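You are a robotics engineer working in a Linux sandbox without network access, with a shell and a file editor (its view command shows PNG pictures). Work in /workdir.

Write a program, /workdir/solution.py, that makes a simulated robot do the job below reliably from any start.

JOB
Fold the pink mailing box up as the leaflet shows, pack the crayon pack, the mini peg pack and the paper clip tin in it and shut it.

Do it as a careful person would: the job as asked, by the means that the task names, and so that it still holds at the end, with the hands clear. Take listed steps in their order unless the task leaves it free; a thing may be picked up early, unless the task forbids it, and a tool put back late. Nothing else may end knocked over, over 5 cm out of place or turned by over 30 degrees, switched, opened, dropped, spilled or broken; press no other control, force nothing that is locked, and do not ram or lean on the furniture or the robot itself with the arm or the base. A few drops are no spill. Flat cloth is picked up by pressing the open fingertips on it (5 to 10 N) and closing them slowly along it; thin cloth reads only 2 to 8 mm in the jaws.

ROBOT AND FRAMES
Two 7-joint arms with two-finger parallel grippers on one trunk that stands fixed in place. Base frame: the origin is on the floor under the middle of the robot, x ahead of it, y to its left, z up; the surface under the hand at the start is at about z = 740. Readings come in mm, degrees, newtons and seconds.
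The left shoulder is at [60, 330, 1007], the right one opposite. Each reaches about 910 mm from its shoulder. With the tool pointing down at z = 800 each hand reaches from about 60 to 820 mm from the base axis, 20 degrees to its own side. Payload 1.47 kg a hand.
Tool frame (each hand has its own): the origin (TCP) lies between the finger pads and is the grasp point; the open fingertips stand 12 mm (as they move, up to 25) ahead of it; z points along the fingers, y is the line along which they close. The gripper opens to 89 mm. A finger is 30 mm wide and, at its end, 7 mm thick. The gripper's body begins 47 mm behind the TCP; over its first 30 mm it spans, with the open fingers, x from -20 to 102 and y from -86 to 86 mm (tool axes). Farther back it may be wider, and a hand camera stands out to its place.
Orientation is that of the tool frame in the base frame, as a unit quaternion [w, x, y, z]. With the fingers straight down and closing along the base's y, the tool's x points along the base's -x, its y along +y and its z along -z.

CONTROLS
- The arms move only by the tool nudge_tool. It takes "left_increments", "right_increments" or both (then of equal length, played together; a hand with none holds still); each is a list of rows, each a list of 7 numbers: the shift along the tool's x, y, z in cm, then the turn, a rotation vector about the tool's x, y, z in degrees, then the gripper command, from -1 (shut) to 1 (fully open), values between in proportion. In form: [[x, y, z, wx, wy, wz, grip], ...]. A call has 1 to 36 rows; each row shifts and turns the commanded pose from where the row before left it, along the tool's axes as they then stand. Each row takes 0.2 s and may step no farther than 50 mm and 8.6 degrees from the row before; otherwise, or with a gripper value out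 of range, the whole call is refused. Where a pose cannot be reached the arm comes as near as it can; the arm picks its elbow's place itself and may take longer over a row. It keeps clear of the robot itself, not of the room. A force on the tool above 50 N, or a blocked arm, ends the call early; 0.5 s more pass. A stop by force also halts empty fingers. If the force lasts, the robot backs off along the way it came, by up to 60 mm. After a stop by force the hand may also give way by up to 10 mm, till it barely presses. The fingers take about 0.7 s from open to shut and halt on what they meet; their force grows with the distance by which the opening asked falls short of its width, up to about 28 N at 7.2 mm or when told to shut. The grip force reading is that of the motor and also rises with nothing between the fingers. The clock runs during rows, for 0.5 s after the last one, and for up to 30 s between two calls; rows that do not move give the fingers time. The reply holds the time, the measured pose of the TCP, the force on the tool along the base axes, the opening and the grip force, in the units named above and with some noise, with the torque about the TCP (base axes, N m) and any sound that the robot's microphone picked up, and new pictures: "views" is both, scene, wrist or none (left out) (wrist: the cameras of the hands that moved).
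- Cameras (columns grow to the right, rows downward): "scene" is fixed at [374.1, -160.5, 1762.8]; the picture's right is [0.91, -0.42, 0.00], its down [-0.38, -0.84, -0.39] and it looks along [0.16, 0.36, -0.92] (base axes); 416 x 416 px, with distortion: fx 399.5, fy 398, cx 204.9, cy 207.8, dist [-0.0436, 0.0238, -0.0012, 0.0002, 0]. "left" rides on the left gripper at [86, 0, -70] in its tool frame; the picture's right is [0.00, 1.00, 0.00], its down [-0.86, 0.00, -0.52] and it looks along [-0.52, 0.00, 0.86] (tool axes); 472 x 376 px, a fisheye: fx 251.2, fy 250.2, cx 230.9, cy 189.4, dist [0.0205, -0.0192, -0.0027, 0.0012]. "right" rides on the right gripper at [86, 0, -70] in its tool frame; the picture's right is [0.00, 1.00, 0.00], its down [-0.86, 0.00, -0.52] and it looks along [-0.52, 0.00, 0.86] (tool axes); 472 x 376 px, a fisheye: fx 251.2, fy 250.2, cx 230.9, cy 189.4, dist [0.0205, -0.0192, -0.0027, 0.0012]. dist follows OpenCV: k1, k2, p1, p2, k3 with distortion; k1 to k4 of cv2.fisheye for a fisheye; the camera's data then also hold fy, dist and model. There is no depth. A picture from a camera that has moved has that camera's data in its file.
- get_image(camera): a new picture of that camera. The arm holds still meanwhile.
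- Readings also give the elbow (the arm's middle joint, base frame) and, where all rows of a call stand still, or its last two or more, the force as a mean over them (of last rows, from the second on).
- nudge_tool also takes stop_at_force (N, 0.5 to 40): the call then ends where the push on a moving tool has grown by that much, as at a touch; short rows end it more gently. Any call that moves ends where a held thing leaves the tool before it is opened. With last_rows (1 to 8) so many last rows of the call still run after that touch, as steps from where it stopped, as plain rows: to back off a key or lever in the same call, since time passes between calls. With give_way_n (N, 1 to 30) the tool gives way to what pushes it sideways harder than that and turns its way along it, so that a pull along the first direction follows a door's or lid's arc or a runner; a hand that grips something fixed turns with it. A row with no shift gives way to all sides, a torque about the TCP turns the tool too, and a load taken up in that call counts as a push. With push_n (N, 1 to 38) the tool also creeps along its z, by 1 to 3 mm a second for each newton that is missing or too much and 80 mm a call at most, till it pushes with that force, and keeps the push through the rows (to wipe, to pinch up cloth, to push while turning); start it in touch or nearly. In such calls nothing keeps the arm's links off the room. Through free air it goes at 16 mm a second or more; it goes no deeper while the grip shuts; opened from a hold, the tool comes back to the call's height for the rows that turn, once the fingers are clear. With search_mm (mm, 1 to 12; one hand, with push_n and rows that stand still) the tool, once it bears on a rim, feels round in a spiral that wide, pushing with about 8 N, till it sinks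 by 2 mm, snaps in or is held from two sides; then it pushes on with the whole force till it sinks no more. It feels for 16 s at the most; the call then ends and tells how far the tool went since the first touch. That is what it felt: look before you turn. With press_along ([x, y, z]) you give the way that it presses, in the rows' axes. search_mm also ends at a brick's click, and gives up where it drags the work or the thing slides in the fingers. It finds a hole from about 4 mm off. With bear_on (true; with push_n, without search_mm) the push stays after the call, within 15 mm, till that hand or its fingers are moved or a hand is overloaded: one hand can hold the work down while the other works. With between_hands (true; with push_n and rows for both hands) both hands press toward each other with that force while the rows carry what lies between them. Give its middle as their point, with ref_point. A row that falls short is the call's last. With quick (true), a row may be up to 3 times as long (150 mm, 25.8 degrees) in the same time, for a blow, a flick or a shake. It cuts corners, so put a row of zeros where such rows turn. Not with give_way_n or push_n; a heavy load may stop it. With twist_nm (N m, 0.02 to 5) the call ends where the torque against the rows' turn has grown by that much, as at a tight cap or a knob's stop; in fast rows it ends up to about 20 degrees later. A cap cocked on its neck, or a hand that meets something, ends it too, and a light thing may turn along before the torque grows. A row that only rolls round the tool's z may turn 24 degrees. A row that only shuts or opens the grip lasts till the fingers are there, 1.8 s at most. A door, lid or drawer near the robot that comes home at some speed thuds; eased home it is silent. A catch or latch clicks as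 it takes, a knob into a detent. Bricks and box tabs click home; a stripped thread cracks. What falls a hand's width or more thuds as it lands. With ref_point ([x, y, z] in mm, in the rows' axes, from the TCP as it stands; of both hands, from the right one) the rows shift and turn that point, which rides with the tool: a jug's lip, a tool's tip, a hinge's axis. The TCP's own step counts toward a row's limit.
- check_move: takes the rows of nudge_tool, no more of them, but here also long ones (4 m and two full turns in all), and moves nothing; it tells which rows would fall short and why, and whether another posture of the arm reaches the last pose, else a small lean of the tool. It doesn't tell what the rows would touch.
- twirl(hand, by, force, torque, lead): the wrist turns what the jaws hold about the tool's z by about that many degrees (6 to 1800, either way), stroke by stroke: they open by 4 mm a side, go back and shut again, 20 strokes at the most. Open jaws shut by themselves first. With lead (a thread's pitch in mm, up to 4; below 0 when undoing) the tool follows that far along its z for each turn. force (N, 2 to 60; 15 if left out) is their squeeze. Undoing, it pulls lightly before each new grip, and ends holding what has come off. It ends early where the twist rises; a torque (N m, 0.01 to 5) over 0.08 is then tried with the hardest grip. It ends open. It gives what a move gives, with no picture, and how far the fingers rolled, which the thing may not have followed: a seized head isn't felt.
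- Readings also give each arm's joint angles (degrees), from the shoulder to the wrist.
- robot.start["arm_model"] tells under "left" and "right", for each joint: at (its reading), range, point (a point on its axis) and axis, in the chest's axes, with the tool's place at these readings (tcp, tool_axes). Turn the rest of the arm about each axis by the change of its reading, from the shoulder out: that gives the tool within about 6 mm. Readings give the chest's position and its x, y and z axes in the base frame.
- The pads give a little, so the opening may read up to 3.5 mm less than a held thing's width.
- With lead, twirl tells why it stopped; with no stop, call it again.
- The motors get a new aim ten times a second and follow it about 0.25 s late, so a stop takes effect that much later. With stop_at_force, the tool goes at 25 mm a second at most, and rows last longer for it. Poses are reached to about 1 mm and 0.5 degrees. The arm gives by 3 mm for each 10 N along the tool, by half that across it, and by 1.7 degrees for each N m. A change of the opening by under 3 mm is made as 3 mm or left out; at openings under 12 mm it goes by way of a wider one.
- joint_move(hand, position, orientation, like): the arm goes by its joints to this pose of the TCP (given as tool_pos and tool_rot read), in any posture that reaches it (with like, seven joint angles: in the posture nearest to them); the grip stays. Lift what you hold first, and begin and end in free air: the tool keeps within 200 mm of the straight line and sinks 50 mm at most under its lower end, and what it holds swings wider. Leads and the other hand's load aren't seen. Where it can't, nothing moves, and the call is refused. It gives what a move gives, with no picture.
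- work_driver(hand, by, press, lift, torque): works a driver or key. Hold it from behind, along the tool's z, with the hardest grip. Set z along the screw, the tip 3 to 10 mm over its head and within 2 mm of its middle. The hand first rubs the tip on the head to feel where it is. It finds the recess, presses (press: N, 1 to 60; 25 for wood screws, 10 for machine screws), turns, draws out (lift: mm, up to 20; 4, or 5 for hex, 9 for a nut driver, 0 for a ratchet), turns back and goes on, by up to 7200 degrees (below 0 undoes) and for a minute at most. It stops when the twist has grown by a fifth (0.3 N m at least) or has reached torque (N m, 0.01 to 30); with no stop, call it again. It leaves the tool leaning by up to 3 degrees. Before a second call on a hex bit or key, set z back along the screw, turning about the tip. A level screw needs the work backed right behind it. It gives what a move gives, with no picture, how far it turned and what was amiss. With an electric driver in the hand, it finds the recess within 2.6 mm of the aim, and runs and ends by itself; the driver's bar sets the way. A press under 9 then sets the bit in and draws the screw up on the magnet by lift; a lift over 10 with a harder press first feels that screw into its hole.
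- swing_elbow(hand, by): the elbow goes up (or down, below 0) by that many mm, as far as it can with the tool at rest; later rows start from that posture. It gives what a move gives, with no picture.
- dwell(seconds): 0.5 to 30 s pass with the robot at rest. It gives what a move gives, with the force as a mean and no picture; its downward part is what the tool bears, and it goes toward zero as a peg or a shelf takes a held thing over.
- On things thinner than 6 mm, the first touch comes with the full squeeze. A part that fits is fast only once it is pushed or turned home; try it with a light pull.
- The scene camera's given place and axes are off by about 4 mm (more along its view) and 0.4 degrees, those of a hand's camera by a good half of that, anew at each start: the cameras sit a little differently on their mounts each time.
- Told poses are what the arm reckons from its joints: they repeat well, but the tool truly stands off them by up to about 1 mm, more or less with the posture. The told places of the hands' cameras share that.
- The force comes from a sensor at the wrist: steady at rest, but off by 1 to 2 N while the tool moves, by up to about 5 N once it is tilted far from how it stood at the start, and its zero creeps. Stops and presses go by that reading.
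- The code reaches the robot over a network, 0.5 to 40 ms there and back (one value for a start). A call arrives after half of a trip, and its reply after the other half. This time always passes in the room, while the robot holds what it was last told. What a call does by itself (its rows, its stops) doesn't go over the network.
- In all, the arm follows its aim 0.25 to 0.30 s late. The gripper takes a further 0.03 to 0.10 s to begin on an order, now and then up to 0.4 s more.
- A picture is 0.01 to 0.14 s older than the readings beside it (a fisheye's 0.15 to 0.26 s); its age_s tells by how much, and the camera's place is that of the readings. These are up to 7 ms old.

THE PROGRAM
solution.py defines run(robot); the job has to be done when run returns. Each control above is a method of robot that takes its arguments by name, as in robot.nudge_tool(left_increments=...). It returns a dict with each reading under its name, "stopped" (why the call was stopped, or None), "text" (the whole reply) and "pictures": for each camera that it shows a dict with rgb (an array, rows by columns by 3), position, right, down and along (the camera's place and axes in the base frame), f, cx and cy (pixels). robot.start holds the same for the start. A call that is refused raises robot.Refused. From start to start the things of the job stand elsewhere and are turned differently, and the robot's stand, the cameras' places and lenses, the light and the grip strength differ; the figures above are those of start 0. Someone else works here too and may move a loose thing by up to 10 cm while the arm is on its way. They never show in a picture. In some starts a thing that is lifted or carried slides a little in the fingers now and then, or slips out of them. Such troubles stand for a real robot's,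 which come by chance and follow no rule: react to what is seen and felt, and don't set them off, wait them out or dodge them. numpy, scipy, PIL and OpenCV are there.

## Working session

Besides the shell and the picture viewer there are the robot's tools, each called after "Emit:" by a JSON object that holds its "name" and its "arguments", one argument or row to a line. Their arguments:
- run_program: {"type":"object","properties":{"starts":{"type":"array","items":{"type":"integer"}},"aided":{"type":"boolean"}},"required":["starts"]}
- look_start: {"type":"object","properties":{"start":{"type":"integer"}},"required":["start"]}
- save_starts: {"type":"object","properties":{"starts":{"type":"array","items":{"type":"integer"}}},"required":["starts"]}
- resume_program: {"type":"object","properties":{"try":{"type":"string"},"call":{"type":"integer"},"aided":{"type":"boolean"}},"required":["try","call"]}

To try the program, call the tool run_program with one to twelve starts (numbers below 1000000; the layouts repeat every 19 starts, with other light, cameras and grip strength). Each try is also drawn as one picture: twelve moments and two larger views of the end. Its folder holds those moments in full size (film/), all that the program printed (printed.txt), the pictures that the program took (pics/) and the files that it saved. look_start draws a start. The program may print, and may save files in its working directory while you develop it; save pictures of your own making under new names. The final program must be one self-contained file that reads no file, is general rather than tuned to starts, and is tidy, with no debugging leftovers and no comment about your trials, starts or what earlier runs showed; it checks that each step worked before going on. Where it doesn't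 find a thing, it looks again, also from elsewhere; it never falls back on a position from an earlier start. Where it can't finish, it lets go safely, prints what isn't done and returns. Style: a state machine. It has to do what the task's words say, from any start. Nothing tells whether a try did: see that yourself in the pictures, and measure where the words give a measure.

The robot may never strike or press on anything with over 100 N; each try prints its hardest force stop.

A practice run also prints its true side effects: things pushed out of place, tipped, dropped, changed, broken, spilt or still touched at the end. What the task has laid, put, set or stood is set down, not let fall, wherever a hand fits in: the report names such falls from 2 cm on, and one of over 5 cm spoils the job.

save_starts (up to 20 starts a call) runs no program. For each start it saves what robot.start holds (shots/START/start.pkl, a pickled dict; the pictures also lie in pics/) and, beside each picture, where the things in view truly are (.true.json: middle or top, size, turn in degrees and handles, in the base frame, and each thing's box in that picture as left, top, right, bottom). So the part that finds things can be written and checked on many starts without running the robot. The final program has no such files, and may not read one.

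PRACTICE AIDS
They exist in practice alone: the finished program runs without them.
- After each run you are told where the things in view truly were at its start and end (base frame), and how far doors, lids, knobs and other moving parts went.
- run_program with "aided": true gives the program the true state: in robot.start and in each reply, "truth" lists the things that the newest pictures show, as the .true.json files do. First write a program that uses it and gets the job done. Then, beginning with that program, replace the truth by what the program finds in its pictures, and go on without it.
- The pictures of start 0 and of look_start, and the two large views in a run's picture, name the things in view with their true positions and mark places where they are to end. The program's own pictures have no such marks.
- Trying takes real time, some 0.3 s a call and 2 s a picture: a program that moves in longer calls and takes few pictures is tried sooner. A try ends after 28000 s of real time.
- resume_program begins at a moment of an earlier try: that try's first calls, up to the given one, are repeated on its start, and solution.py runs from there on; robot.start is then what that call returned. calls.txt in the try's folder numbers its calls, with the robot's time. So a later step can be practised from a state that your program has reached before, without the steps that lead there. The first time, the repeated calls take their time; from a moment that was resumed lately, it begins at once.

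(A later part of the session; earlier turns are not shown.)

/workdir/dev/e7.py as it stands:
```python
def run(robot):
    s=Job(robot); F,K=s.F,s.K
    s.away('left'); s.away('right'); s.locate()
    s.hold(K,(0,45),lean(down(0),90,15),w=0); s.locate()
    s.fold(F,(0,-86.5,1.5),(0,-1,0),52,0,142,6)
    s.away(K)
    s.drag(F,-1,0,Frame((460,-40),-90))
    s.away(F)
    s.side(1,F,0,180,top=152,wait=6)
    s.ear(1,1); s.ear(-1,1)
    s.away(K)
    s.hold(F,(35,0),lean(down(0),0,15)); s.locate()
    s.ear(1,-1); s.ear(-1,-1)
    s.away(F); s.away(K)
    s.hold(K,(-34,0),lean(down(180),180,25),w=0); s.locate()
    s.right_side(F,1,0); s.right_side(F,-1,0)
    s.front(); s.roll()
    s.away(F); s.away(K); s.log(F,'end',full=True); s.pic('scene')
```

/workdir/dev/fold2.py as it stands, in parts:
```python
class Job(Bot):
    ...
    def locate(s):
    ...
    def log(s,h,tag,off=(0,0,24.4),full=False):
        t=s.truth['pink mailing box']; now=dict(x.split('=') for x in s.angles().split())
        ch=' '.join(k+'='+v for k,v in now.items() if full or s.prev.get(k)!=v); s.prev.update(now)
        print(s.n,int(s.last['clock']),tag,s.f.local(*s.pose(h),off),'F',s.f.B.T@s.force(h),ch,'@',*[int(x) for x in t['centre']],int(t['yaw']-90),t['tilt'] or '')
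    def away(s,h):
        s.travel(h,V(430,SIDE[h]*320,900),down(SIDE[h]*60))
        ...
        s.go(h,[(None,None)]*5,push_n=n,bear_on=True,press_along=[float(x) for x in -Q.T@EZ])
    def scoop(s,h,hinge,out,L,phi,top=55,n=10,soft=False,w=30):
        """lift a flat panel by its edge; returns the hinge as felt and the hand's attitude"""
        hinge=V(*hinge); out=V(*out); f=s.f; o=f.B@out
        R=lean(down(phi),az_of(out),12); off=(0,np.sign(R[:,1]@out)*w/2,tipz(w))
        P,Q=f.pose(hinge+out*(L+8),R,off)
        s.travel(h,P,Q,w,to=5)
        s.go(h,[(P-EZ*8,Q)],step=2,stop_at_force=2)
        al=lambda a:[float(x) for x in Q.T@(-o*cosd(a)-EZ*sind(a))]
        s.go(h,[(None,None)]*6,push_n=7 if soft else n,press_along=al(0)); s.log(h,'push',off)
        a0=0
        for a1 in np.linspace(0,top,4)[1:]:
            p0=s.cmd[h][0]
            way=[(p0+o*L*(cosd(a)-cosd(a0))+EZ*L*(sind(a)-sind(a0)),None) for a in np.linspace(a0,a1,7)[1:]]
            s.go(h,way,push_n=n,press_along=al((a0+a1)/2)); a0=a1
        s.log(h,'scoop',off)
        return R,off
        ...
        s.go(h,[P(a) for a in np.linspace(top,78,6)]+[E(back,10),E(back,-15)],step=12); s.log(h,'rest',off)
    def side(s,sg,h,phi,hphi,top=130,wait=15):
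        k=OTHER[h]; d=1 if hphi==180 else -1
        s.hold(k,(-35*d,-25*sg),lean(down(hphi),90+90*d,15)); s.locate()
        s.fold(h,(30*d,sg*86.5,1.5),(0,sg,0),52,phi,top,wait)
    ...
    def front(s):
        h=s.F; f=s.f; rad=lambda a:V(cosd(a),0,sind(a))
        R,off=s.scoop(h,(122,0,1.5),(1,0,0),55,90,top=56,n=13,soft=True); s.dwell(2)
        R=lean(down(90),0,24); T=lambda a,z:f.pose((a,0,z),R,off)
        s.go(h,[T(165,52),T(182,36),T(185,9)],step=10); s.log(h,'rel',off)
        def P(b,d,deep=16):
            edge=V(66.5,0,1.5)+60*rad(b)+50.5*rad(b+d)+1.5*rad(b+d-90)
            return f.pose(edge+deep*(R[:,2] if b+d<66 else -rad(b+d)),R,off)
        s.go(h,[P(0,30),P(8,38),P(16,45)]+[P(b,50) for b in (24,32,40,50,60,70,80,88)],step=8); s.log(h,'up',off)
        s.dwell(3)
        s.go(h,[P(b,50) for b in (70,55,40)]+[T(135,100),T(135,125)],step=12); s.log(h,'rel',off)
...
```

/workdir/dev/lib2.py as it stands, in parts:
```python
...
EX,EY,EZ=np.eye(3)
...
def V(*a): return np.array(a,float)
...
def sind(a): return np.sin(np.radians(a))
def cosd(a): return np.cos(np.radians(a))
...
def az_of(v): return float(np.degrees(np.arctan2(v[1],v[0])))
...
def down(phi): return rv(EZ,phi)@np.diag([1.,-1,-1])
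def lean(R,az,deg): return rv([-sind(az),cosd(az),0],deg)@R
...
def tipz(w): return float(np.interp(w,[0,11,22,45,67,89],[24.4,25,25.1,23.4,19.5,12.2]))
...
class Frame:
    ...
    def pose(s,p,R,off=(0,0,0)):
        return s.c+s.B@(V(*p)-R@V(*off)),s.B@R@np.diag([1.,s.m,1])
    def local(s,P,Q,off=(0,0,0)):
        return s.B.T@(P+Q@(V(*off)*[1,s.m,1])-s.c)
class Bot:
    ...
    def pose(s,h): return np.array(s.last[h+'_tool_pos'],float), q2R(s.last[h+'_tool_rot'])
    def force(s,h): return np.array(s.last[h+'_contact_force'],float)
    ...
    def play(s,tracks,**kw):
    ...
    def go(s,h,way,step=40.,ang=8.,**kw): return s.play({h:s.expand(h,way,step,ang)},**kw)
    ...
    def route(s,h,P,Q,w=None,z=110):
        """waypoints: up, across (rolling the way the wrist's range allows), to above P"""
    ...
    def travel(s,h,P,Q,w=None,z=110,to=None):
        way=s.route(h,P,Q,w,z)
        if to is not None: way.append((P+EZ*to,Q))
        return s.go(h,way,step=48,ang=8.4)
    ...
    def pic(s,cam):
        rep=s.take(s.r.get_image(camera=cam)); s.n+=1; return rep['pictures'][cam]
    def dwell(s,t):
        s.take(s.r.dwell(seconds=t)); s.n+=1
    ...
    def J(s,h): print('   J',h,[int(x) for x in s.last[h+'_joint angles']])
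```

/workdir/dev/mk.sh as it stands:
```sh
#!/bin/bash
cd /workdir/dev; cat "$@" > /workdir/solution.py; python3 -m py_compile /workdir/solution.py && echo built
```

Emit:
{"name": "run_program", "arguments": {
  "starts": [11],
  "aided": true
}}

```text
start 11: the program ran to its end; ended at 262 s after 97 calls; force stops 0; side effects: none; picture: runs/022_start11/film.png
truly, at the start (base frame, mm): pink mailing box middle [465.0, -10.0, 741.0], turned 88.0 degrees; crayon pack middle [601.0, -243.0, 748.0], turned 169.0 degrees; pink mailing box inside top [463.0, -10.0, 743.0], turned 88.0 degrees; mini peg pack middle [699.0, 345.0, 748.0], turned 152.0 degrees; paper clip tin middle [719.0, -213.0, 748.0], turned 115.0 degrees; pink mailing box right side middle [469.0, 103.0, 741.0], turned to -0.0 degrees (shut 90.0, open 0.0); pink mailing box right back ear middle [377.0, 106.0, 741.0], turned to 0.0 degrees (shut 90.0, open 0.0); pink mailing box left side middle [461.0, -123.0, 741.0], turned to -0.0 degrees (shut 90.0, open 0.0); pink mailing box right front ear middle [561.0, 100.0, 741.0], turned to -0.0 degrees (shut 90.0, open 0.0); pink mailing box left back ear middle [368.0, -119.0, 741.0], turned to 0.0 degrees (shut 90.0, open 0.0); pink mailing box back wall middle [372.0, -6.0, 741.0], turned to -0.0 degrees (shut 90.0, open 0.0); pink mailing box right lid wing middle [284.0, 98.0, 741.0], turned to 0.0 degrees (shut 90.0, open 0.0); pink mailing box left front ear middle [553.0, -126.0, 741.0], turned to -0.0 degrees (shut 90.0, open 0.0); pink mailing box front wall middle [558.0, -13.0, 741.0], turned to -0.0 degrees (shut 90.0, open 0.0); pink mailing box left lid wing middle [277.0, -105.0, 741.0], turned to 0.0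 degrees (shut 90.0, open 0.0); pink mailing box wall top middle [588.0, -14.0, 741.0], turned to -0.0 degrees (shut 90.0, open 0.0)
truly, at the end (base frame, mm): pink mailing box middle [471.0, -16.0, 741.0], turned 88.0 degrees; crayon pack middle [601.0, -243.0, 748.0], turned 169.0 degrees; pink mailing box inside top [469.0, -15.0, 743.0], turned 88.0 degrees; mini peg pack middle [699.0, 345.0, 748.0], turned 152.0 degrees; paper clip tin middle [719.0, -213.0, 748.0], turned 115.0 degrees; pink mailing box left side middle [466.0, -129.0, 742.0], turned to 0.1 degrees (shut 90.0, open 0.0); pink mailing box left back ear middle [374.0, -125.0, 742.0], turned to 0.2 degrees (shut 90.0, open 0.0); pink mailing box right back ear middle [383.0, 101.0, 742.0], turned to 0.2 degrees (shut 90.0, open 0.0); pink mailing box right side middle [475.0, 98.0, 742.0], turned to 0.1 degrees (shut 90.0, open 0.0); pink mailing box left front ear middle [559.0, -132.0, 742.0], turned to 0.0 degrees (shut 90.0, open 0.0); pink mailing box left lid wing middle [282.0, -110.0, 742.0], turned to 0.0 degrees (shut 90.0, open 0.0); pink mailing box right front ear middle [568.0, 94.0, 742.0], turned to 0.0 degrees (shut 90.0, open 0.0); pink mailing box right lid wing middle [290.0, 93.0, 742.0], turned to 0.0 degrees (shut 90.0, open 0.0); pink mailing box back wall middle [377.0, -12.0, 742.0], turned to 0.0 degrees (shut 90.0, open 0.0); pink mailing box front wall middle [564.0, -19.0, 742.0], turned to 0.2 degrees (shut 90.0, open 0.0); pink mailing box lid middle [289.0, -8.0, 742.0], turned to -0.0 degrees (shut 90.0, open 0.0)
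truly, parts that move: pink mailing box right side turns from 90 (shut) to 0 (open) degrees: -0 at the start, -0 to 1.1 on the way, 0.1 at the end; pink mailing box right back ear turns from 90 (shut) to 0 (open) degrees: 0 at the start, 0 to 0.2 on the way, 0.2 at the end; pink mailing box left side turns from 90 (shut) to 0 (open) degrees: -0 at the start, -0 to 0.1 on the way, 0.1 at the end; pink mailing box right front ear turns from 90 (shut) to 0 (open) degrees: -0 at the start, -0 to -0 on the way, 0 at the end; pink mailing box left back ear turns from 90 (shut) to 0 (open) degrees: 0 at the start, 0 to 0.2 on the way, 0.2 at the end; pink mailing box back wall turns from 90 (shut) to 0 (open) degrees: -0 at the start, -0 to 0.2 on the way, 0 at the end; pink mailing box right lid wing turns from 90 (shut) to 0 (open) degrees: 0 at the start, 0 to 0 on the way, 0 at the end; pink mailing box left front ear turns from 90 (shut) to 0 (open) degrees: -0 at the start, -0 to -0 on the way, 0 at the end
right 26.2 0.4 
40 110 rest [75.6 49.2 22.2] F [-0.   0.2  0.2]  @ 467 -16 741 -2 
   OFF right 187.7 34.0 
   J right [32, 75, 29, 23, -28, 108, 45]
43 121 ear [ 37.7 -58.1  21.6] F [-0.   0.1  0.3]  @ 467 -16 741 -2 
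45 129 rest [ 96.7 -64.1  18.9] F [-0.2  0.1  0.2]  @ 467 -16 741 -2 
   J left [148, -9, -117, 165, 3, -12, -157]
   OFF left 60.9 0.7 
51 152 ear [-98.5  64.   22. ] F [ 0.  -0.9  0.5]  @ 469 -14 741 -2 
53 159 rest [-89.6  64.3  23.2] F [ 0.  -0.8  0.4]  @ 469 -14 741 -2 
   OFF left 201.2 34.4 
   J left [132, -3, -88, 158, 26, -2, -166]
   OFF left 35.3 8.4 
   OFF left 56.5 8.3 
56 164 ear [-93.7 -69.2  21.7] F [-0.8 -0.6  0.6]  @ 470 -14 741 -2 
   OFF left 7.3 7.4 
58 170 rest [-89.8 -66.9  21.7] F [-0.7 -0.2  0.6]  @ 470 -14 741 -2 
   GAP right 5 (0, 6)
   OFF right 44.9 5.1 
66 198 sidepush [-0.4 88.2 46.3] F [ 0.1 -0.1  0.5]  @ 470 -15 741 -2 
   OFF right 22.5 2.1 
67 199 siderest [-0.5 88.1 46.4] F [ 0.2 -0.1  0.7]  @ 470 -15 741 -2 
   GAP right 1 (6, 6)
69 204 sidepush [  1.3 -92.1  36.5] F [0.1 0.  0.4]  @ 470 -15 741 -2 
70 205 siderest [   0.6 -107.8   36.3] F [0.3 0.  0.4]  @ 470 -15 741 -2 
   OFF right 78.2 7.7 
   OFF right 56.1 5.0 
   OFF right 66.3 6.2 
74 213 push [158.6 -10.3  57.5] F [ 0.1 -0.3  0.2]  @ 470 -15 741 -2 
77 219 scoop [54.5 -2.9 58.7] F [ 0.3 -0.1  0.5]  @ 471 -15 741 -2 
   OFF right 75.4 5.0 
79 224 rel [127.1  -1.3  54.8] F [-0.1 -0.1  0.1]  @ 471 -15 741 -2 
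   OFF right 88.8 5.1 
80 224 up [128.8  -2.5  53.3] F [0.1 0.  0.3]  @ 471 -15 741 -2 
   OFF right 56.9 0.3 
82 230 rel [99.   0.1 80.9] F [-0.   0.1  0.5]  @ 471 -16 741 -2 
   OFF right 82.4 9.0 
   OFF right 32.2 7.7 
84 233 in [ 67.4  -2.2 101.8] F [ 0.1 -0.1  0.4]  @ 471 -16 741 -2 
85 236 down [31.8 -0.5 53.1] F [ 0.1 -0.2  0.5]  @ 471 -16 741 -2 
86 238 close [31.6 -0.2 53.7] F [0.  0.  0.4]  @ 471 -16 741 -2 
88 239 roll30 [30.4 -0.4 39.6] F [ 0.1 -0.1  0.5]  @ 471 -16 741 -2 
  w 39 39.3 0.1
89 242 roll50 [35.8 -0.1 28.4] F [0.2 0.  0.4]  @ 471 -16 741 -2 
  w 33 33.1 0.0
90 243 roll68 [45.3 -0.2 22. ] F [ 0.1 -0.2  0.4]  @ 471 -16 741 -2 
  w 24 24.1 0.0
91 245 roll83 [53.8 -0.4 19.7] F [ 0.1 -0.1  0.5]  @ 471 -16 741 -2 
  w 15 15.2 0.0
92 246 roll90 [57.8  0.  18.9] F [ 0.  -0.2  0.6]  @ 471 -16 741 -2 
  w 10 10.0 0.1
93 247 pinch [63.6 -1.1 19.7] F [ 0.1 -0.1  0.5]  @ 471 -16 741 -2 
  w 0.0
94 249 open [63.6 -0.4 19.1] F [ 0.2 -0.2  0.4]  @ 471 -16 741 -2 
96 261 end [ -29.9 -306.4  135.3] F [0.3 0.  0.3]  @ 471 -16 741 -2
```

```bash
cd /workdir; head -12 runs/022_start11/printed.txt; sed -n 5,12p runs/022_start11/calls.txt
```

```text
8 25 push [   1.  -131.     3.7] F [-0.7 -3.7  6.2]  @ 466 -11 741 -2 
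11 30 scoop [ -0.8 -48.9  11.7] F [ 0.  -0.2  0.1]  @ 466 -11 741 -2 
   GAP right 3 (2, 2)
12 33 t1 [   0.4 -116.    42.5] F [0.2 0.2 0. ]  @ 467 -11 741 -2 
13 34 t2 [   0.5 -111.9   42.2] F [ 0.1 -0.2  0. ]  @ 467 -11 741 -2 
   GAP right 10 (2, 2)
14 38 bent [  0.7 -57.2  27.6] F [ 0.  -0.1  0.1]  @ 467 -11 741 -2 
   GAP right 10 (2, 2)
16 47 rest [   0.5 -115.4   62.1] F [-0.1 -0.1 -0.1]  @ 467 -11 741 -2 
19 53 grip [  0.9 -87.4  20. ] F [ 0.1 -0.3  0.1]  @ 467 -11 741 -2 
21 58 dragged [-91.7 -33.3  20. ] F [ 0.1 -0.1  0.1]  @ 467 -11 741 -2 
   J right [64, 11, -21, 138, 8, 30, 126]
5 19.3 s nudge_tool
6 21.9 s nudge_tool
7 23.4 s nudge_tool
8 25.2 s nudge_tool
9 26.9 s nudge_tool
10 28.7 s nudge_tool
11 30.5 s nudge_tool
12 33.9 s nudge_tool
```

```bash
cd /workdir/dev && cat > e10.py <<'E'
def run(robot):
    s=Job(robot); h='right'; f=s.f; out=V(0,-1,0); o=f.B@out; w=30
    for lam,pre in ((12,0),(12,1.2),(6,0),(6,1.2),(2,0),(2,1.2),(-3,0)):
        R=lean(down(0),az_of(out),lam); off=(0,np.sign(R[:,1]@out)*w/2,tipz(w))
        P,Q=f.pose(V(0,-86.5,1.5)+out*(52+6),R,off)
        s.travel(h,P,Q,w,to=5,z=40)
        s.go(h,[(P-EZ*8,Q)],step=2,stop_at_force=2); p0=s.cmd[h][0]-EZ*pre
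        T=lambda:'%.1f,%.1f F%.1f,%.1f'%(*(f.local(*s.pose(h),off)[1:]*[-1,1]),-(f.B.T@s.force(h))[1],s.force(h)[2])
        line=[T()]
        for d in (4,7,8.5,10,11.5,13):
            s.play({h:[(p0-o*d,Q,w)]*3}); s.cmd[h]=(p0-o*d,Q); line.append(T())
            if -(f.B.T@s.force(h))[1]>19: break
        print(lam,pre,' | '.join(line))
        s.go(h,[(p0+EZ*5,Q)]); s.locate(); f=s.f
E
./mk.sh lib2.py fold2.py e10.py
```

```text
built
```

Emit:
{"name": "resume_program", "arguments": {
  "try": "022_start11",
  "call": 5,
  "aided": true
}}

```text
start 11: the program ran to its end; ended at 95 s after 63 calls; force stops 0; side effects: parcel is still touched; picture: runs/023_start11/film.png
truly, at the start (base frame, mm): pink mailing box middle [465.0, -10.0, 741.0], turned 88.0 degrees; crayon pack middle [601.0, -243.0, 748.0], turned 169.0 degrees; pink mailing box inside top [463.0, -10.0, 743.0], turned 88.0 degrees; mini peg pack middle [699.0, 345.0, 748.0], turned 152.0 degrees; paper clip tin middle [719.0, -213.0, 748.0], turned 115.0 degrees; pink mailing box right side middle [469.0, 103.0, 741.0], turned to -0.0 degrees (shut 90.0, open 0.0); pink mailing box right back ear middle [377.0, 106.0, 741.0], turned to 0.0 degrees (shut 90.0, open 0.0); pink mailing box left side middle [461.0, -123.0, 741.0], turned to -0.0 degrees (shut 90.0, open 0.0); pink mailing box right front ear middle [561.0, 100.0, 741.0], turned to -0.0 degrees (shut 90.0, open 0.0); pink mailing box left back ear middle [368.0, -119.0, 741.0], turned to 0.0 degrees (shut 90.0, open 0.0); pink mailing box back wall middle [372.0, -6.0, 741.0], turned to -0.0 degrees (shut 90.0, open 0.0); pink mailing box right lid wing middle [284.0, 98.0, 741.0], turned to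 0.0 degrees (shut 90.0, open 0.0); pink mailing box left front ear middle [553.0, -126.0, 741.0], turned to -0.0 degrees (shut 90.0, open 0.0); pink mailing box front wall middle [558.0, -13.0, 741.0], turned to -0.0 degrees (shut 90.0, open 0.0); pink mailing box left lid wing middle [277.0, -105.0, 741.0], turned to 0.0 degrees (shut 90.0, open 0.0); pink mailing box wall top middle [588.0, -14.0, 741.0], turned to -0.0 degrees (shut 90.0, open 0.0)
truly, at the end (base frame, mm): pink mailing box middle [468.0, -11.0, 741.0], turned 88.0 degrees; crayon pack middle [601.0, -243.0, 748.0], turned 169.0 degrees; pink mailing box inside top [466.0, -11.0, 743.0], turned 88.0 degrees; mini peg pack middle [699.0, 345.0, 748.0], turned 152.0 degrees; paper clip tin middle [719.0, -213.0, 748.0], turned 115.0 degrees; pink mailing box left side middle [463.0, -124.0, 742.0], turned to 0.0 degrees (shut 90.0, open 0.0); pink mailing box right side middle [473.0, 102.0, 742.0], turned to 0.1 degrees (shut 90.0, open 0.0); pink mailing box left back ear middle [371.0, -120.0, 742.0], turned to 0.1 degrees (shut 90.0, open 0.0); pink mailing box left front ear middle [556.0, -128.0, 742.0], turned to 0.0 degrees (shut 90.0, open 0.0); pink mailing box front wall middle [561.0, -15.0, 742.0], turned to 0.0 degrees (shut 90.0, open 0.0); pink mailing box back wall middle [375.0, -8.0, 741.0], turned to 0.1 degrees (shut 90.0, open 0.0); pink mailing box right front ear middle [565.0, 98.0, 742.0], turned to 0.0 degrees (shut 90.0, open 0.0); pink mailing box right back ear middle [380.0, 105.0, 742.0], turned to 0.1 degrees (shut 90.0, open 0.0); pink mailing box wall top middle [591.0, -16.0, 742.0], turned to -0.0 degrees (shut 90.0, open 0.0); pink mailing box inner wall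 middle [620.0, -18.0, 742.0], turned to -0.0 degrees (shut 90.0, open 0.0); pink mailing box left lid wing middle [280.0, -105.0, 742.0], turned to -0.0 degrees (shut 90.0, open 0.0)
truly, parts that move: pink mailing box right side turns from 90 (shut) to 0 (open) degrees: -0 at the start, -0 to 0.1 on the way, 0.1 at the end; pink mailing box right back ear turns from 90 (shut) to 0 (open) degrees: 0 at the start, 0 to 0.1 on the way, 0.1 at the end; pink mailing box left side turns from 90 (shut) to 0 (open) degrees: -0 at the start, -0 to 1.3 on the way, 0 at the end; pink mailing box right front ear turns from 90 (shut) to 0 (open) degrees: -0 at the start, -0 to -0 on the way, 0 at the end; pink mailing box left back ear turns from 90 (shut) to 0 (open) degrees: 0 at the start, 0 to 0.1 on the way, 0.1 at the end; pink mailing box back wall turns from 90 (shut) to 0 (open) degrees: -0 at the start, -0 to 0.1 on the way, 0.1 at the end; pink mailing box right lid wing turns from 90 (shut) to 0 (open) degrees: 0 at the start, 0 to 0 on the way, 0 at the end; pink mailing box left front ear turns from 90 (shut) to 0 (open) degrees: -0 at the start, -0 to -0 on the way, 0 at the end
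12 0 144.5,1.5 F0.3,1.2 | 140.7,1.5 F0.2,0.4 | 138.0,3.1 F1.4,3.5 | 136.4,3.5 F2.3,4.0 | 135.4,3.7 F2.3,5.6 | 134.1,4.0 F2.6,4.3 | 133.4,3.8 F3.4,5.5
12 1.2 144.7,1.4 F-0.0,0.1 | 141.4,1.4 F1.8,3.8 | 139.0,1.5 F2.7,2.6 | 138.8,1.5 F4.5,3.9 | 138.6,1.5 F5.6,3.9 | 138.2,1.2 F7.8,5.0 | 137.8,1.3 F11.1,5.9
6 0 144.5,1.0 F-0.0,0.2 | 140.1,1.0 F0.1,0.1 | 139.0,0.6 F3.5,1.9 | 138.7,0.6 F5.6,0.9 | 138.4,0.7 F7.2,1.0 | 138.1,0.7 F9.2,1.9 | 138.1,0.9 F11.2,3.0
6 1.2 144.3,0.9 F-0.1,0.2 | 141.2,1.0 F2.1,3.6 | 139.0,0.9 F3.6,2.7 | 138.7,0.8 F5.4,3.5 | 138.4,0.9 F6.8,4.1 | 138.0,0.7 F9.8,4.6 | 137.7,0.7 F12.1,5.7
2 0 144.4,2.2 F-0.1,0.1 | 140.7,2.2 F0.2,0.6 | 137.3,3.2 F1.3,2.2 | 136.2,3.2 F1.6,2.5 | 135.1,3.3 F1.7,2.8 | 133.8,3.1 F2.6,4.6 | 131.9,3.2 F1.7,2.7
2 1.2 144.0,2.2 F-0.1,0.3 | 140.2,2.3 F0.6,1.9 | 138.1,2.6 F1.7,3.7 | 137.4,2.7 F2.9,6.0 | 135.9,3.0 F2.7,5.2 | 134.8,3.1 F3.0,5.6 | 133.0,3.2 F2.6,5.0
-3 0 145.5,5.2 F0.1,0.4 | 140.5,5.2 F0.2,0.7 | 138.4,5.2 F-0.0,0.2 | 136.1,5.1 F-0.0,0.2 | 134.9,5.5 F-0.0,0.0 | 133.5,5.7 F0.2,0.3 | 132.0,5.1 F0.2,0.8
```

```bash
cd /workdir/dev && python3 - <<'E'
s=open('fold2.py').read()
i=s.index('    def scoop(s'); j=s.index('    def side(s')
s=s[:i]+'''    def scoop(s,h,hinge,out,L,phi,top=52,n=10,w=40):
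        """lift a flat panel by its edge"""
        hinge=V(*hinge); out=V(*out); f=s.f; o=f.B@out
        R=lean(down(phi),az_of(out),6); off=(0,np.sign(R[:,1]@out)*w/2,tipz(w))
        P,Q=f.pose(hinge+out*(L+7),R,off)
        s.travel(h,P,Q,w,to=5)
        s.go(h,[(P-EZ*8,Q)],step=2,stop_at_force=2); s.log(h,'table',off)
        al=lambda a:[float(x) for x in Q.T@(-o*cosd(a)-EZ*sind(a))]
        s.go(h,[(s.cmd[h][0]-EZ*1.0,None)]+[(None,None)]*6,push_n=7,press_along=al(0)); s.log(h,'push',off)
        a0=0
        for a1 in np.linspace(0,top,4)[1:]:
            p0=s.cmd[h][0]
            way=[(p0+o*L*(cosd(a)-cosd(a0))+EZ*L*(sind(a)-sind(a0)),None) for a in np.linspace(a0,a1,7)[1:]]
            s.go(h,way,push_n=n,press_along=al((a0+a1)/2)); a0=a1
        s.log(h,'scoop',off)
        R=lean(down(phi),az_of(out),22); off=(0,np.sign(R[:,1]@out)*15,tipz(30))
        rad=lambda a:out*cosd(a)+EZ*sind(a)
        s.go(h,[(s.cmd[h][0]+f.B@rad(top-20)*10,None)]+[f.pose(hinge+(L+9)*rad(a),R,off)+(30,) for a in (25,6)],step=10,ang=6); s.log(h,'rel',off)
        return R,off
    def fold(s,h,hinge,out,L,phi,top,wait):
        R,off=s.scoop(h,hinge,out,L,phi); hinge=V(*hinge); out=V(*out)
        rad=lambda a:out*cosd(a)+EZ*sind(a)
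        def P(a,d=13): return s.f.pose(hinge+L*rad(a)+1.5*rad(a-90)+d*(R[:,2] if a<68 else -rad(a)),R,off)
        s.go(h,[P(a) for a in np.linspace(22,top,int((top-22)/9)+2)],step=8); s.log(h,'bent',off)
        s.dwell(wait)
        back=max(50,top*.45)
        s.go(h,[P(a) for a in np.linspace(top,back,7)]+[P(back,-12)],step=14); s.log(h,'rest',off)
'''+s[j:]
s=s.replace("""        R,off=s.scoop(h,(122,0,1.5),(1,0,0),55,90,top=56,n=13,soft=True); s.dwell(2)
        R=lean(down(90),0,24); T=lambda a,z:f.pose((a,0,z),R,off)
        s.go(h,[T(165,52),T(182,36),T(185,9)],step=10); s.log(h,'rel',off)
""","""        R,off=s.scoop(h,(123,0,1.5),(1,0,0),54,90,top=58,n=13); T=lambda a,z:f.pose((a,0,z),R,off)
""")
open('fold2.py','w').write(s)
E
sed -i 's/s.hold(K,(0,45),lean(down(0),90,15),w=0)/s.hold(K,(0,55),lean(down(0),90,20),w=0)/' e7.py
./mk.sh lib2.py clear.py fold2.py e7.py
```

```text
built
```

Emit:
{"name": "run_program", "arguments": {
  "starts": [11],
  "aided": true
}}

```text
start 11: the program ran to its end; ended at 244 s after 92 calls; force stops 0; side effects: none; picture: runs/024_start11/film.png
truly, at the start (base frame, mm): pink mailing box middle [465.0, -10.0, 741.0], turned 88.0 degrees; crayon pack middle [601.0, -243.0, 748.0], turned 169.0 degrees; pink mailing box inside top [463.0, -10.0, 743.0], turned 88.0 degrees; mini peg pack middle [699.0, 345.0, 748.0], turned 152.0 degrees; paper clip tin middle [719.0, -213.0, 748.0], turned 115.0 degrees; pink mailing box right side middle [469.0, 103.0, 741.0], turned to -0.0 degrees (shut 90.0, open 0.0); pink mailing box right back ear middle [377.0, 106.0, 741.0], turned to 0.0 degrees (shut 90.0, open 0.0); pink mailing box left side middle [461.0, -123.0, 741.0], turned to -0.0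 degrees (shut 90.0, open 0.0); pink mailing box right front ear middle [561.0, 100.0, 741.0], turned to -0.0 degrees (shut 90.0, open 0.0); pink mailing box left back ear middle [368.0, -119.0, 741.0], turned to 0.0 degrees (shut 90.0, open 0.0); pink mailing box back wall middle [372.0, -6.0, 741.0], turned to -0.0 degrees (shut 90.0, open 0.0); pink mailing box right lid wing middle [284.0, 98.0, 741.0], turned to 0.0 degrees (shut 90.0, open 0.0); pink mailing box left front ear middle [553.0, -126.0, 741.0], turned to -0.0 degrees (shut 90.0, open 0.0); pink mailing box front wall middle [558.0, -13.0, 741.0], turned to -0.0 degrees (shut 90.0, open 0.0); pink mailing box left lid wing middle [277.0, -105.0, 741.0], turned to 0.0 degrees (shut 90.0, open 0.0); pink mailing box wall top middle [588.0, -14.0, 741.0], turned to -0.0 degrees (shut 90.0, open 0.0)
truly, at the end (base frame, mm): pink mailing box middle [471.0, -41.0, 741.0], turned 1.0 degrees; crayon pack middle [601.0, -243.0, 748.0], turned 169.0 degrees; pink mailing box inside top [471.0, -39.0, 743.0], turned 1.0 degrees; mini peg pack middle [699.0, 345.0, 748.0], turned 152.0 degrees; paper clip tin middle [719.0, -213.0, 748.0], turned 115.0 degrees; pink mailing box lid flap middle [468.0, 224.0, 742.0], turned to 0.0 degrees (shut 90.0, open 0.0); pink mailing box wall top middle [472.0, -141.0, 787.0], turned to 25.9 degrees (shut 90.0, open 0.0); pink mailing box inner wall middle [472.0, -119.0, 803.0], turned to 70.9 degrees (shut 90.0, open 0.0); pink mailing box lid middle [469.0, 141.0, 742.0], turned to -0.2 degrees (shut 90.0, open 0.0); pink mailing box left lid wing middle [367.0, 142.0, 742.0], turned to 0.0 degrees (shut 90.0, open 0.0); pink mailing box front wall middle [472.0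, -124.0, 762.0], turned to 51.6 degrees (shut 90.0, open 0.0); pink mailing box left front ear middle [410.0, -106.0, 772.0], turned to 87.5 degrees (shut 90.0, open 0.0); pink mailing box right lid wing middle [570.0, 145.0, 742.0], turned to 0.0 degrees (shut 90.0, open 0.0); pink mailing box right front ear middle [530.0, -106.0, 770.0], turned to 84.6 degrees (shut 90.0, open 0.0); pink mailing box back wall middle [470.0, 53.0, 742.0], turned to 0.1 degrees (shut 90.0, open 0.0); pink mailing box left side middle [380.0, -42.0, 768.0], turned to 81.2 degrees (shut 90.0, open 0.0)
truly, parts that move: pink mailing box right side turns from 90 (shut) to 0 (open) degrees: -0 at the start, -0 to 146.9 on the way, 86.5 at the end; pink mailing box right back ear turns from 90 (shut) to 0 (open) degrees: 0 at the start, -27.9 to 150.6 on the way, 87.1 at the end; pink mailing box left side turns from 90 (shut) to 0 (open) degrees: -0 at the start, -0 to 137.9 on the way, 81.2 at the end; pink mailing box right front ear turns from 90 (shut) to 0 (open) degrees: -0 at the start, -27.9 to 144.3 on the way, 84.6 at the end; pink mailing box left back ear turns from 90 (shut) to 0 (open) degrees: 0 at the start, -6.7 to 150 on the way, 87.2 at the end; pink mailing box back wall turns from 90 (shut) to 0 (open) degrees: -0 at the start, -0 to 0.4 on the way, 0.1 at the end; pink mailing box right lid wing turns from 90 (shut) to 0 (open) degrees: 0 at the start, 0 to 0 on the way, 0 at the end; pink mailing box left front ear turns from 90 (shut) to 0 (open) degrees: -0 at the start, -6.7 to 152.5 on the way, 87.5 at the end
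.2] F [0.8 0.7 0.5] LFE=152 LS=70 @ 464 -39 741 -88 
42 123 rest [ 96.2 -64.6  19.7] F [-0.1  0.2  0.4] LFE=89 @ 464 -39 741 -89 
   J left [18, 44, 1, 85, 24, 62, 97]
49 141 ear [-37.7  57.3  20.9] F [-0.2 -0.5 -0.1] RBE=151 @ 465 -39 741 -89 
51 149 rest [-97.3  63.9  19.6] F [ 0.4  0.1 -0.7] RBE=87 RS=77 @ 465 -39 741 -89 
   J left [39, 6, 7, 164, 8, -14, 128]
53 156 ear [-37.4 -57.5  21.4] F [0.2 0.3 0.7] LBE=150 LS=74 @ 465 -39 741 -89 
55 164 rest [-97.2 -63.8  19. ] F [ 0.9 -0.2  0.5] LBE=87 LS=73 @ 466 -38 741 -89 
63 181 sidepush [ 4.3 99.  36. ] F [ 1.1 12.3 -3.5] RS=92 @ 466 -41 741 -90 
64 182 siderest [  0.  108.   35.6] F [0.1 0.2 0.5] RS=87 @ 466 -41 741 -90 
   GAP right 1 (6, 6)
66 186 sidepush [  0.3 -95.9  35.2] F [ 1.4 -8.6  4.4] LS=92 @ 470 -42 741 -89 
67 187 siderest [   0.2 -107.5   35.2] F [ 0.1 -0.   0.4] LS=81 @ 470 -42 741 -89 
69 193 table [184.4   0.9   0.8] F [0.1 0.2 0.6]  @ 471 -42 741 -89 
70 195 push [179.    1.5   1. ] F [ 6.4 -1.7  3.5]  @ 471 -42 741 -89 
73 201 scoop [146.    1.8  45.1] F [3.3 0.5 1.6] FW=5 IW=49 WT=15 @ 471 -41 741 -89 
74 203 rel [183.1  -1.    7. ] F [0.2 0.2 0.4] IW=22 WT=4 @ 471 -41 741 -89 
75 209 up [44.4  1.  86.6] F [1.4 0.8 1.7] FW=88 IW=36 RFE=89 RS=84 WT=11 @ 471 -41 741 -89 
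77 216 rel [134.9   0.6 124.7] F [0.2 0.1 0.2] FW=48 IW=22 RFE=83 WT=4 @ 471 -41 741 -89 
79 222 in [44.2  0.7 77.9] F [ 1.4 -0.1  2.9] FW=91 IW=40 LFE=92 RFE=92 RS=83 WT=13 @ 471 -41 741 -89 
80 224 down [29.9  0.7 57. ] F [-0.1 -0.5  5.2] IW=76 RFE=93 WT=18 @ 471 -41 741 -89 
81 225 close [30.7  0.7 56.4] F [0.9 0.2 3.6] IW=81 RFE=91 WT=16 @ 471 -41 741 -89 
83 227 roll30 [31.7  1.1 44.1] F [ 3.  -2.   8.4] IW=106 LFE=91 LS=82 WT=14 @ 471 -41 741 -89 
  w 39 41.6 4.1
84 230 roll50 [35.4  1.4 36.8] F [ 4.1 -4.2 17.4] FW=90 IW=113 LS=84 RS=84 WT=18 @ 471 -41 741 -89 
  w 33 40.4 11.5
85 231 roll68 [42.2  1.7 33. ] F [ 2.8 -4.7 21.4] IW=117 LFE=90 LS=85 RFE=90 RS=85 WT=24 @ 471 -41 741 -89 
  w 24 37.6 17.5
86 233 roll83 [49.7  1.8 30.9] F [-0.1 -5.3 23.8] IW=118 LS=86 RS=86 WT=38 @ 471 -41 741 -89 
  w 15 30.8 17.3
87 234 roll90 [57.2  1.9 23.6] F [-0.2  1.5  7. ] IW=124 LS=87 RS=87 WT=43 @ 471 -41 741 -89 
  w 10 16.0 11.2
88 236 pinch [64.9  1.8 21.7] F [2.2 0.7 4. ] FW=91 IW=123 LS=88 RS=88 WT=56 @ 471 -41 741 -89 
  w 10.0
89 238 open [64.8  1.2 22.1] F [-1.5 -0.8  1.8] FW=89 IW=111 WT=42 @ 471 -41 741 -89 
91 244 end [279.1 -40.9 134.3] F [ 0.2 -0.   0.4] FW=52 IW=71 LFE=88 LS=81 RFE=85 WT=26 @ 471 -41 741 -89
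```

```bash
cd /workdir; head -32 runs/024_start11/printed.txt
```

```text
7 23 table [  -1.8 -145.6    1.2] F [0.1 0.1 0.1]  @ 466 -11 741 -2 
8 25 push [  -1.7 -138.5    0.8] F [-0.7 -6.3  3.4]  @ 466 -11 741 -2 
11 31 scoop [  -1.3 -117.6   42.3] F [-1.2 -8.5  5.3] LS=52 @ 467 -11 741 -2 
12 33 rel [   0.1 -142.4    5.8] F [0.1 0.  0.1] LS=21 @ 467 -11 741 -2 
13 37 bent [  0.5 -58.2  29.3] F [-1.4 -5.   5.3] LBE=-3 LFE=-3 LS=137 @ 467 -11 741 -2 
15 46 rest [  -0.1 -114.6   59. ] F [-0.   0.1  0.1] LS=81 @ 467 -11 741 -2 
18 52 grip [ -0.1 -85.9  19.2] F [-0.1 -0.   0.2] LS=90 @ 467 -10 742 -2 
20 57 dragged [ -0.5 -86.6  19.5] F [-0.   0.1  0.1] LS=81 @ 460 -41 742 -90 
   J right [57, 11, -14, 137, 5, 30, 129]
26 70 table [ 30.7 145.8   1. ] F [0.  0.  0.2]  @ 461 -41 741 -90 
27 72 push [ 31.3 138.4   1.1] F [-0.3  5.8  0.4]  @ 461 -42 741 -90 
30 77 scoop [ 32.8 115.2  43.4] F [2.1 7.7 5.5] RS=54 @ 461 -42 741 -91 
31 79 rel [ 27.1 139.6   2. ] F [ 0.4 -0.3  2.6] RS=12 @ 461 -42 741 -91 
32 84 bent [28.6 55.  26.2] F [ 0.3 10.  10.1] RBE=-14 RFE=-14 RS=142 @ 461 -43 741 -91 
34 92 rest [ 27.9 104.7  55.3] F [-0.  -0.1  0.1] RBE=-12 RFE=-13 RS=86 @ 461 -43 741 -91 
   J right [29, 43, -22, 89, 38, 69, 80]
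36 99 ear [36.8 58.2 21.7] F [ 1.  -0.3  0.3] LS=79 RFE=144 RS=78 @ 461 -37 741 -89 
38 107 rest [96.1 64.  19.8] F [-0.3 -0.2  0.2] RFE=83 @ 463 -38 741 -89 
   J right [108, -5, -79, 173, -4, -15, 122]
40 115 ear [ 36.8 -57.5  22.2] F [0.8 0.7 0.5] LFE=152 LS=70 @ 464 -39 741 -88 
42 123 rest [ 96.2 -64.6  19.7] F [-0.1  0.2  0.4] LFE=89 @ 464 -39 741 -89 
   J left [18, 44, 1, 85, 24, 62, 97]
49 141 ear [-37.7  57.3  20.9] F [-0.2 -0.5 -0.1] RBE=151 @ 465 -39 741 -89 
51 149 rest [-97.3  63.9  19.6] F [ 0.4  0.1 -0.7] RBE=87 RS=77 @ 465 -39 741 -89 
   J left [39, 6, 7, 164, 8, -14, 128]
53 156 ear [-37.4 -57.5  21.4] F [0.2 0.3 0.7] LBE=150 LS=74 @ 465 -39 741 -89 
55 164 rest [-97.2 -63.8  19. ] F [ 0.9 -0.2  0.5] LBE=87 LS=73 @ 466 -38 741 -89 
63 181 sidepush [ 4.3 99.  36. ] F [ 1.1 12.3 -3.5] RS=92 @ 466 -41 741 -90 
64 182 siderest [  0.  108.   35.6] F [0.1 0.2 0.5] RS=87 @ 466 -41 741 -90 
   GAP right 1 (6, 6)
66 186 sidepush [  0.3 -95.9  35.2] F [ 1.4 -8.6  4.4] LS=92 @ 470 -42 741 -89 
67 187 siderest [   0.2 -107.5   35.2] F [ 0.1 -0.   0.4] LS=81 @ 470 -42 741 -89 
```

```bash
cd /workdir/dev && cat > e11.py <<'E'
def run(robot):
    s=Job(robot); h='right'; s.w[h]=0; s.w['left']=0
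    for i in range(6):
        r=s.go(h,[(s.cmd[h][0]-EZ*2.5,None)]*2); s.log(h,'down'); print(s.last[h+'_width'])
    print(r['text'][:200]); print(r['text'][-300:])
    s.go(h,[(None,None,40)]*4); s.log(h,'open')
    s.away('right'); s.away('left'); s.log(h,'end',full=True); s.pic('scene')
E
./mk.sh lib2.py clear.py fold2.py e11.py
```

```text
built
```

Emit:
{"name": "resume_program", "arguments": {
  "try": "024_start11",
  "call": 88,
  "aided": true
}}

```text
start 11: the program ran to its end; ended at 250 s after 10 calls; force stops 0; side effects: none; picture: runs/025_start11/film.png
truly, at the start (base frame, mm): pink mailing box middle [465.0, -10.0, 741.0], turned 88.0 degrees; crayon pack middle [601.0, -243.0, 748.0], turned 169.0 degrees; pink mailing box inside top [463.0, -10.0, 743.0], turned 88.0 degrees; mini peg pack middle [699.0, 345.0, 748.0], turned 152.0 degrees; paper clip tin middle [719.0, -213.0, 748.0], turned 115.0 degrees; pink mailing box right side middle [469.0, 103.0, 741.0], turned to -0.0 degrees (shut 90.0, open 0.0); pink mailing box right back ear middle [377.0, 106.0, 741.0], turned to 0.0 degrees (shut 90.0, open 0.0); pink mailing box left side middle [461.0, -123.0, 741.0], turned to -0.0 degrees (shut 90.0, open 0.0); pink mailing box right front ear middle [561.0, 100.0, 741.0], turned to -0.0 degrees (shut 90.0, open 0.0); pink mailing box left back ear middle [368.0, -119.0, 741.0], turned to 0.0 degrees (shut 90.0, open 0.0); pink mailing box back wall middle [372.0, -6.0, 741.0], turned to -0.0 degrees (shut 90.0, open 0.0); pink mailing box right lid wing middle [284.0, 98.0, 741.0], turned to 0.0 degrees (shut 90.0, open 0.0); pink mailing box left front ear middle [553.0, -126.0, 741.0], turned to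 -0.0 degrees (shut 90.0, open 0.0); pink mailing box front wall middle [558.0, -13.0, 741.0], turned to -0.0 degrees (shut 90.0, open 0.0); pink mailing box left lid wing middle [277.0, -105.0, 741.0], turned to 0.0 degrees (shut 90.0, open 0.0); pink mailing box wall top middle [588.0, -14.0, 741.0], turned to -0.0 degrees (shut 90.0, open 0.0)
truly, at the end (base frame, mm): pink mailing box middle [471.0, -41.0, 741.0], turned 1.0 degrees; crayon pack middle [601.0, -243.0, 748.0], turned 169.0 degrees; pink mailing box inside top [471.0, -39.0, 743.0], turned 1.0 degrees; mini peg pack middle [699.0, 345.0, 748.0], turned 152.0 degrees; paper clip tin middle [719.0, -213.0, 748.0], turned 115.0 degrees; pink mailing box lid flap middle [468.0, 224.0, 742.0], turned to 0.0 degrees (shut 90.0, open 0.0); pink mailing box wall top middle [472.0, -141.0, 787.0], turned to 33.1 degrees (shut 90.0, open 0.0); pink mailing box inner wall middle [472.0, -117.0, 801.0], turned to 70.9 degrees (shut 90.0, open 0.0); pink mailing box lid middle [469.0, 140.0, 742.0], turned to -0.3 degrees (shut 90.0, open 0.0); pink mailing box left lid wing middle [367.0, 142.0, 742.0], turned to 0.0 degrees (shut 90.0, open 0.0); pink mailing box front wall middle [472.0, -124.0, 762.0], turned to 51.7 degrees (shut 90.0, open 0.0); pink mailing box left front ear middle [410.0, -106.0, 772.0], turned to 88.1 degrees (shut 90.0, open 0.0); pink mailing box right front ear middle [531.0, -106.0, 770.0], turned to 84.6 degrees (shut 90.0, open 0.0); pink mailing box right lid wing middle [570.0, 145.0, 742.0], turned to 0.0 degrees (shut 90.0, open 0.0); pink mailing box left side middle [380.0, -42.0, 768.0], turned to 81.2 degrees (shut 90.0, open 0.0); pink mailing box back wall middle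 [470.0, 52.0, 742.0], turned to 0.2 degrees (shut 90.0, open 0.0)
truly, parts that move: pink mailing box right side turns from 90 (shut) to 0 (open) degrees: -0 at the start, -0 to 146.9 on the way, 86.5 at the end; pink mailing box right back ear turns from 90 (shut) to 0 (open) degrees: 0 at the start, -27.9 to 150.6 on the way, 87.1 at the end; pink mailing box left side turns from 90 (shut) to 0 (open) degrees: -0 at the start, -0 to 137.9 on the way, 81.2 at the end; pink mailing box right front ear turns from 90 (shut) to 0 (open) degrees: -0 at the start, -27.9 to 144.3 on the way, 84.6 at the end; pink mailing box left back ear turns from 90 (shut) to 0 (open) degrees: 0 at the start, -6.7 to 150 on the way, 87.2 at the end; pink mailing box back wall turns from 90 (shut) to 0 (open) degrees: -0 at the start, -0 to 0.4 on the way, 0.2 at the end; pink mailing box right lid wing turns from 90 (shut) to 0 (open) degrees: 0 at the start, 0 to 0 on the way, 0 at the end; pink mailing box left front ear turns from 90 (shut) to 0 (open) degrees: -0 at the start, -6.7 to 152.5 on the way, 88.1 at the end
1 237 down [63.2 -2.1 21.5] F [ 4.7 -0.8  9.5] FW=90 IW=121 LBE=87 LFE=90 LS=88 RBE=87 RFE=90 RS=88 WT=59 @ 471 -41 741 -89 
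9.2
2 238 down [63.2 -2.1 21.4] F [ 6.  -3.  14.9] IW=120 WT=60 @ 471 -41 741 -89 
9.2
3 239 down [63.2 -1.9 19.8] F [ 7.  -3.7 17.6] IW=119 @ 471 -41 741 -89 
9.2
4 240 down [63.2 -1.3 17.9] F [ 6.3 -1.9 17.9]  @ 471 -41 741 -89 
9.2
5 241 down [63.2 -1.2 15.5] F [ 6.  -2.1 17.9] WT=61 @ 471 -41 741 -89 
9.6
6 242 down [63.2 -0.6 13.3] F [ 6.  -2.2 17.9]  @ 471 -41 741 -89 
9.6
clock: 242.1
left_tool_pos: [469.9, 3.7, 770.7]
left_tool_rot: [0.163, 0.684, 0.696, -0.147]
left_contact_force: [-1.5, 1.3, 28.6]
left_still pressing with: 30
left_torque: [0.29, 0.09, -0.02]
left_wi
t_gripper_force: 15.9
right_joint angles: [157.9, -28.8, -129.2, 127.1, -36.3, 39.1, 53.5]
right_elbow: [232.9, -356.0, 1248.0]
right joints allow a turn about the tool's z of: [130.0, -250.0]
chest position: [-0.7, -0.1, 1007.0]
chest axes: [[1.0, 0.0, 0.0008], [0.0, 1.0, 0.0], [-0.0008, 0.0, 1.0]]
7 244 open [62.6 -0.2 13.5] F [-1.  -0.1  1.9] FW=89 IW=109 WT=50 @ 471 -41 741 -89 
9 250 end [277.8 -44.6 127.5] F [0.1 0.1 0.5] FW=52 IW=71 LFE=88 LS=81 RFE=85 WT=33 @ 471 -41 741 -89
```

```bash
cd /workdir/dev && cat > e11.py <<'E'
def run(robot):
    s=Job(robot); h='right'; s.w[h]=0; s.w['left']=0; k='left'
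    for n in ('front wall','wall top','inner wall'):
        t=s.truth[n]; print(n,s.f.B.T@(V(*t['pivot'])-s.f.c),s.f.B.T@(V(*t['centre'])-s.f.c))
    R=lean(down(-120),-120,28); P,Q=s.f.pose((62,-58,60),R,(0,0,24.4))
    s.go(k,[(s.cmd[k][0]-s.cmd[k][1][:,2]*30,None)])
    s.go(k,s.route(k,*s.f.pose((0,-90,60),R,(0,0,24.4)))+[(P+EZ*20,Q)]); s.J(k)
    s.go(k,[(P-10*EZ,Q)],step=3,stop_at_force=3); s.log(k,'touch')
    for n in (8,15,22,30,38):
        r=s.go(k,[(None,None)]*5,push_n=n,bear_on=True,press_along=[float(x) for x in -Q.T@EZ]); s.log(k,'press')
    s.pic(h)
    s.go(h,[(None,None,40)]*4); s.log(h,'open')
    s.away('right'); s.log(h,'a',full=True); s.away('left'); s.log(h,'end',full=True); s.pic('scene')
E
./mk.sh lib2.py clear.py fold2.py e11.py
```

```text
built
```

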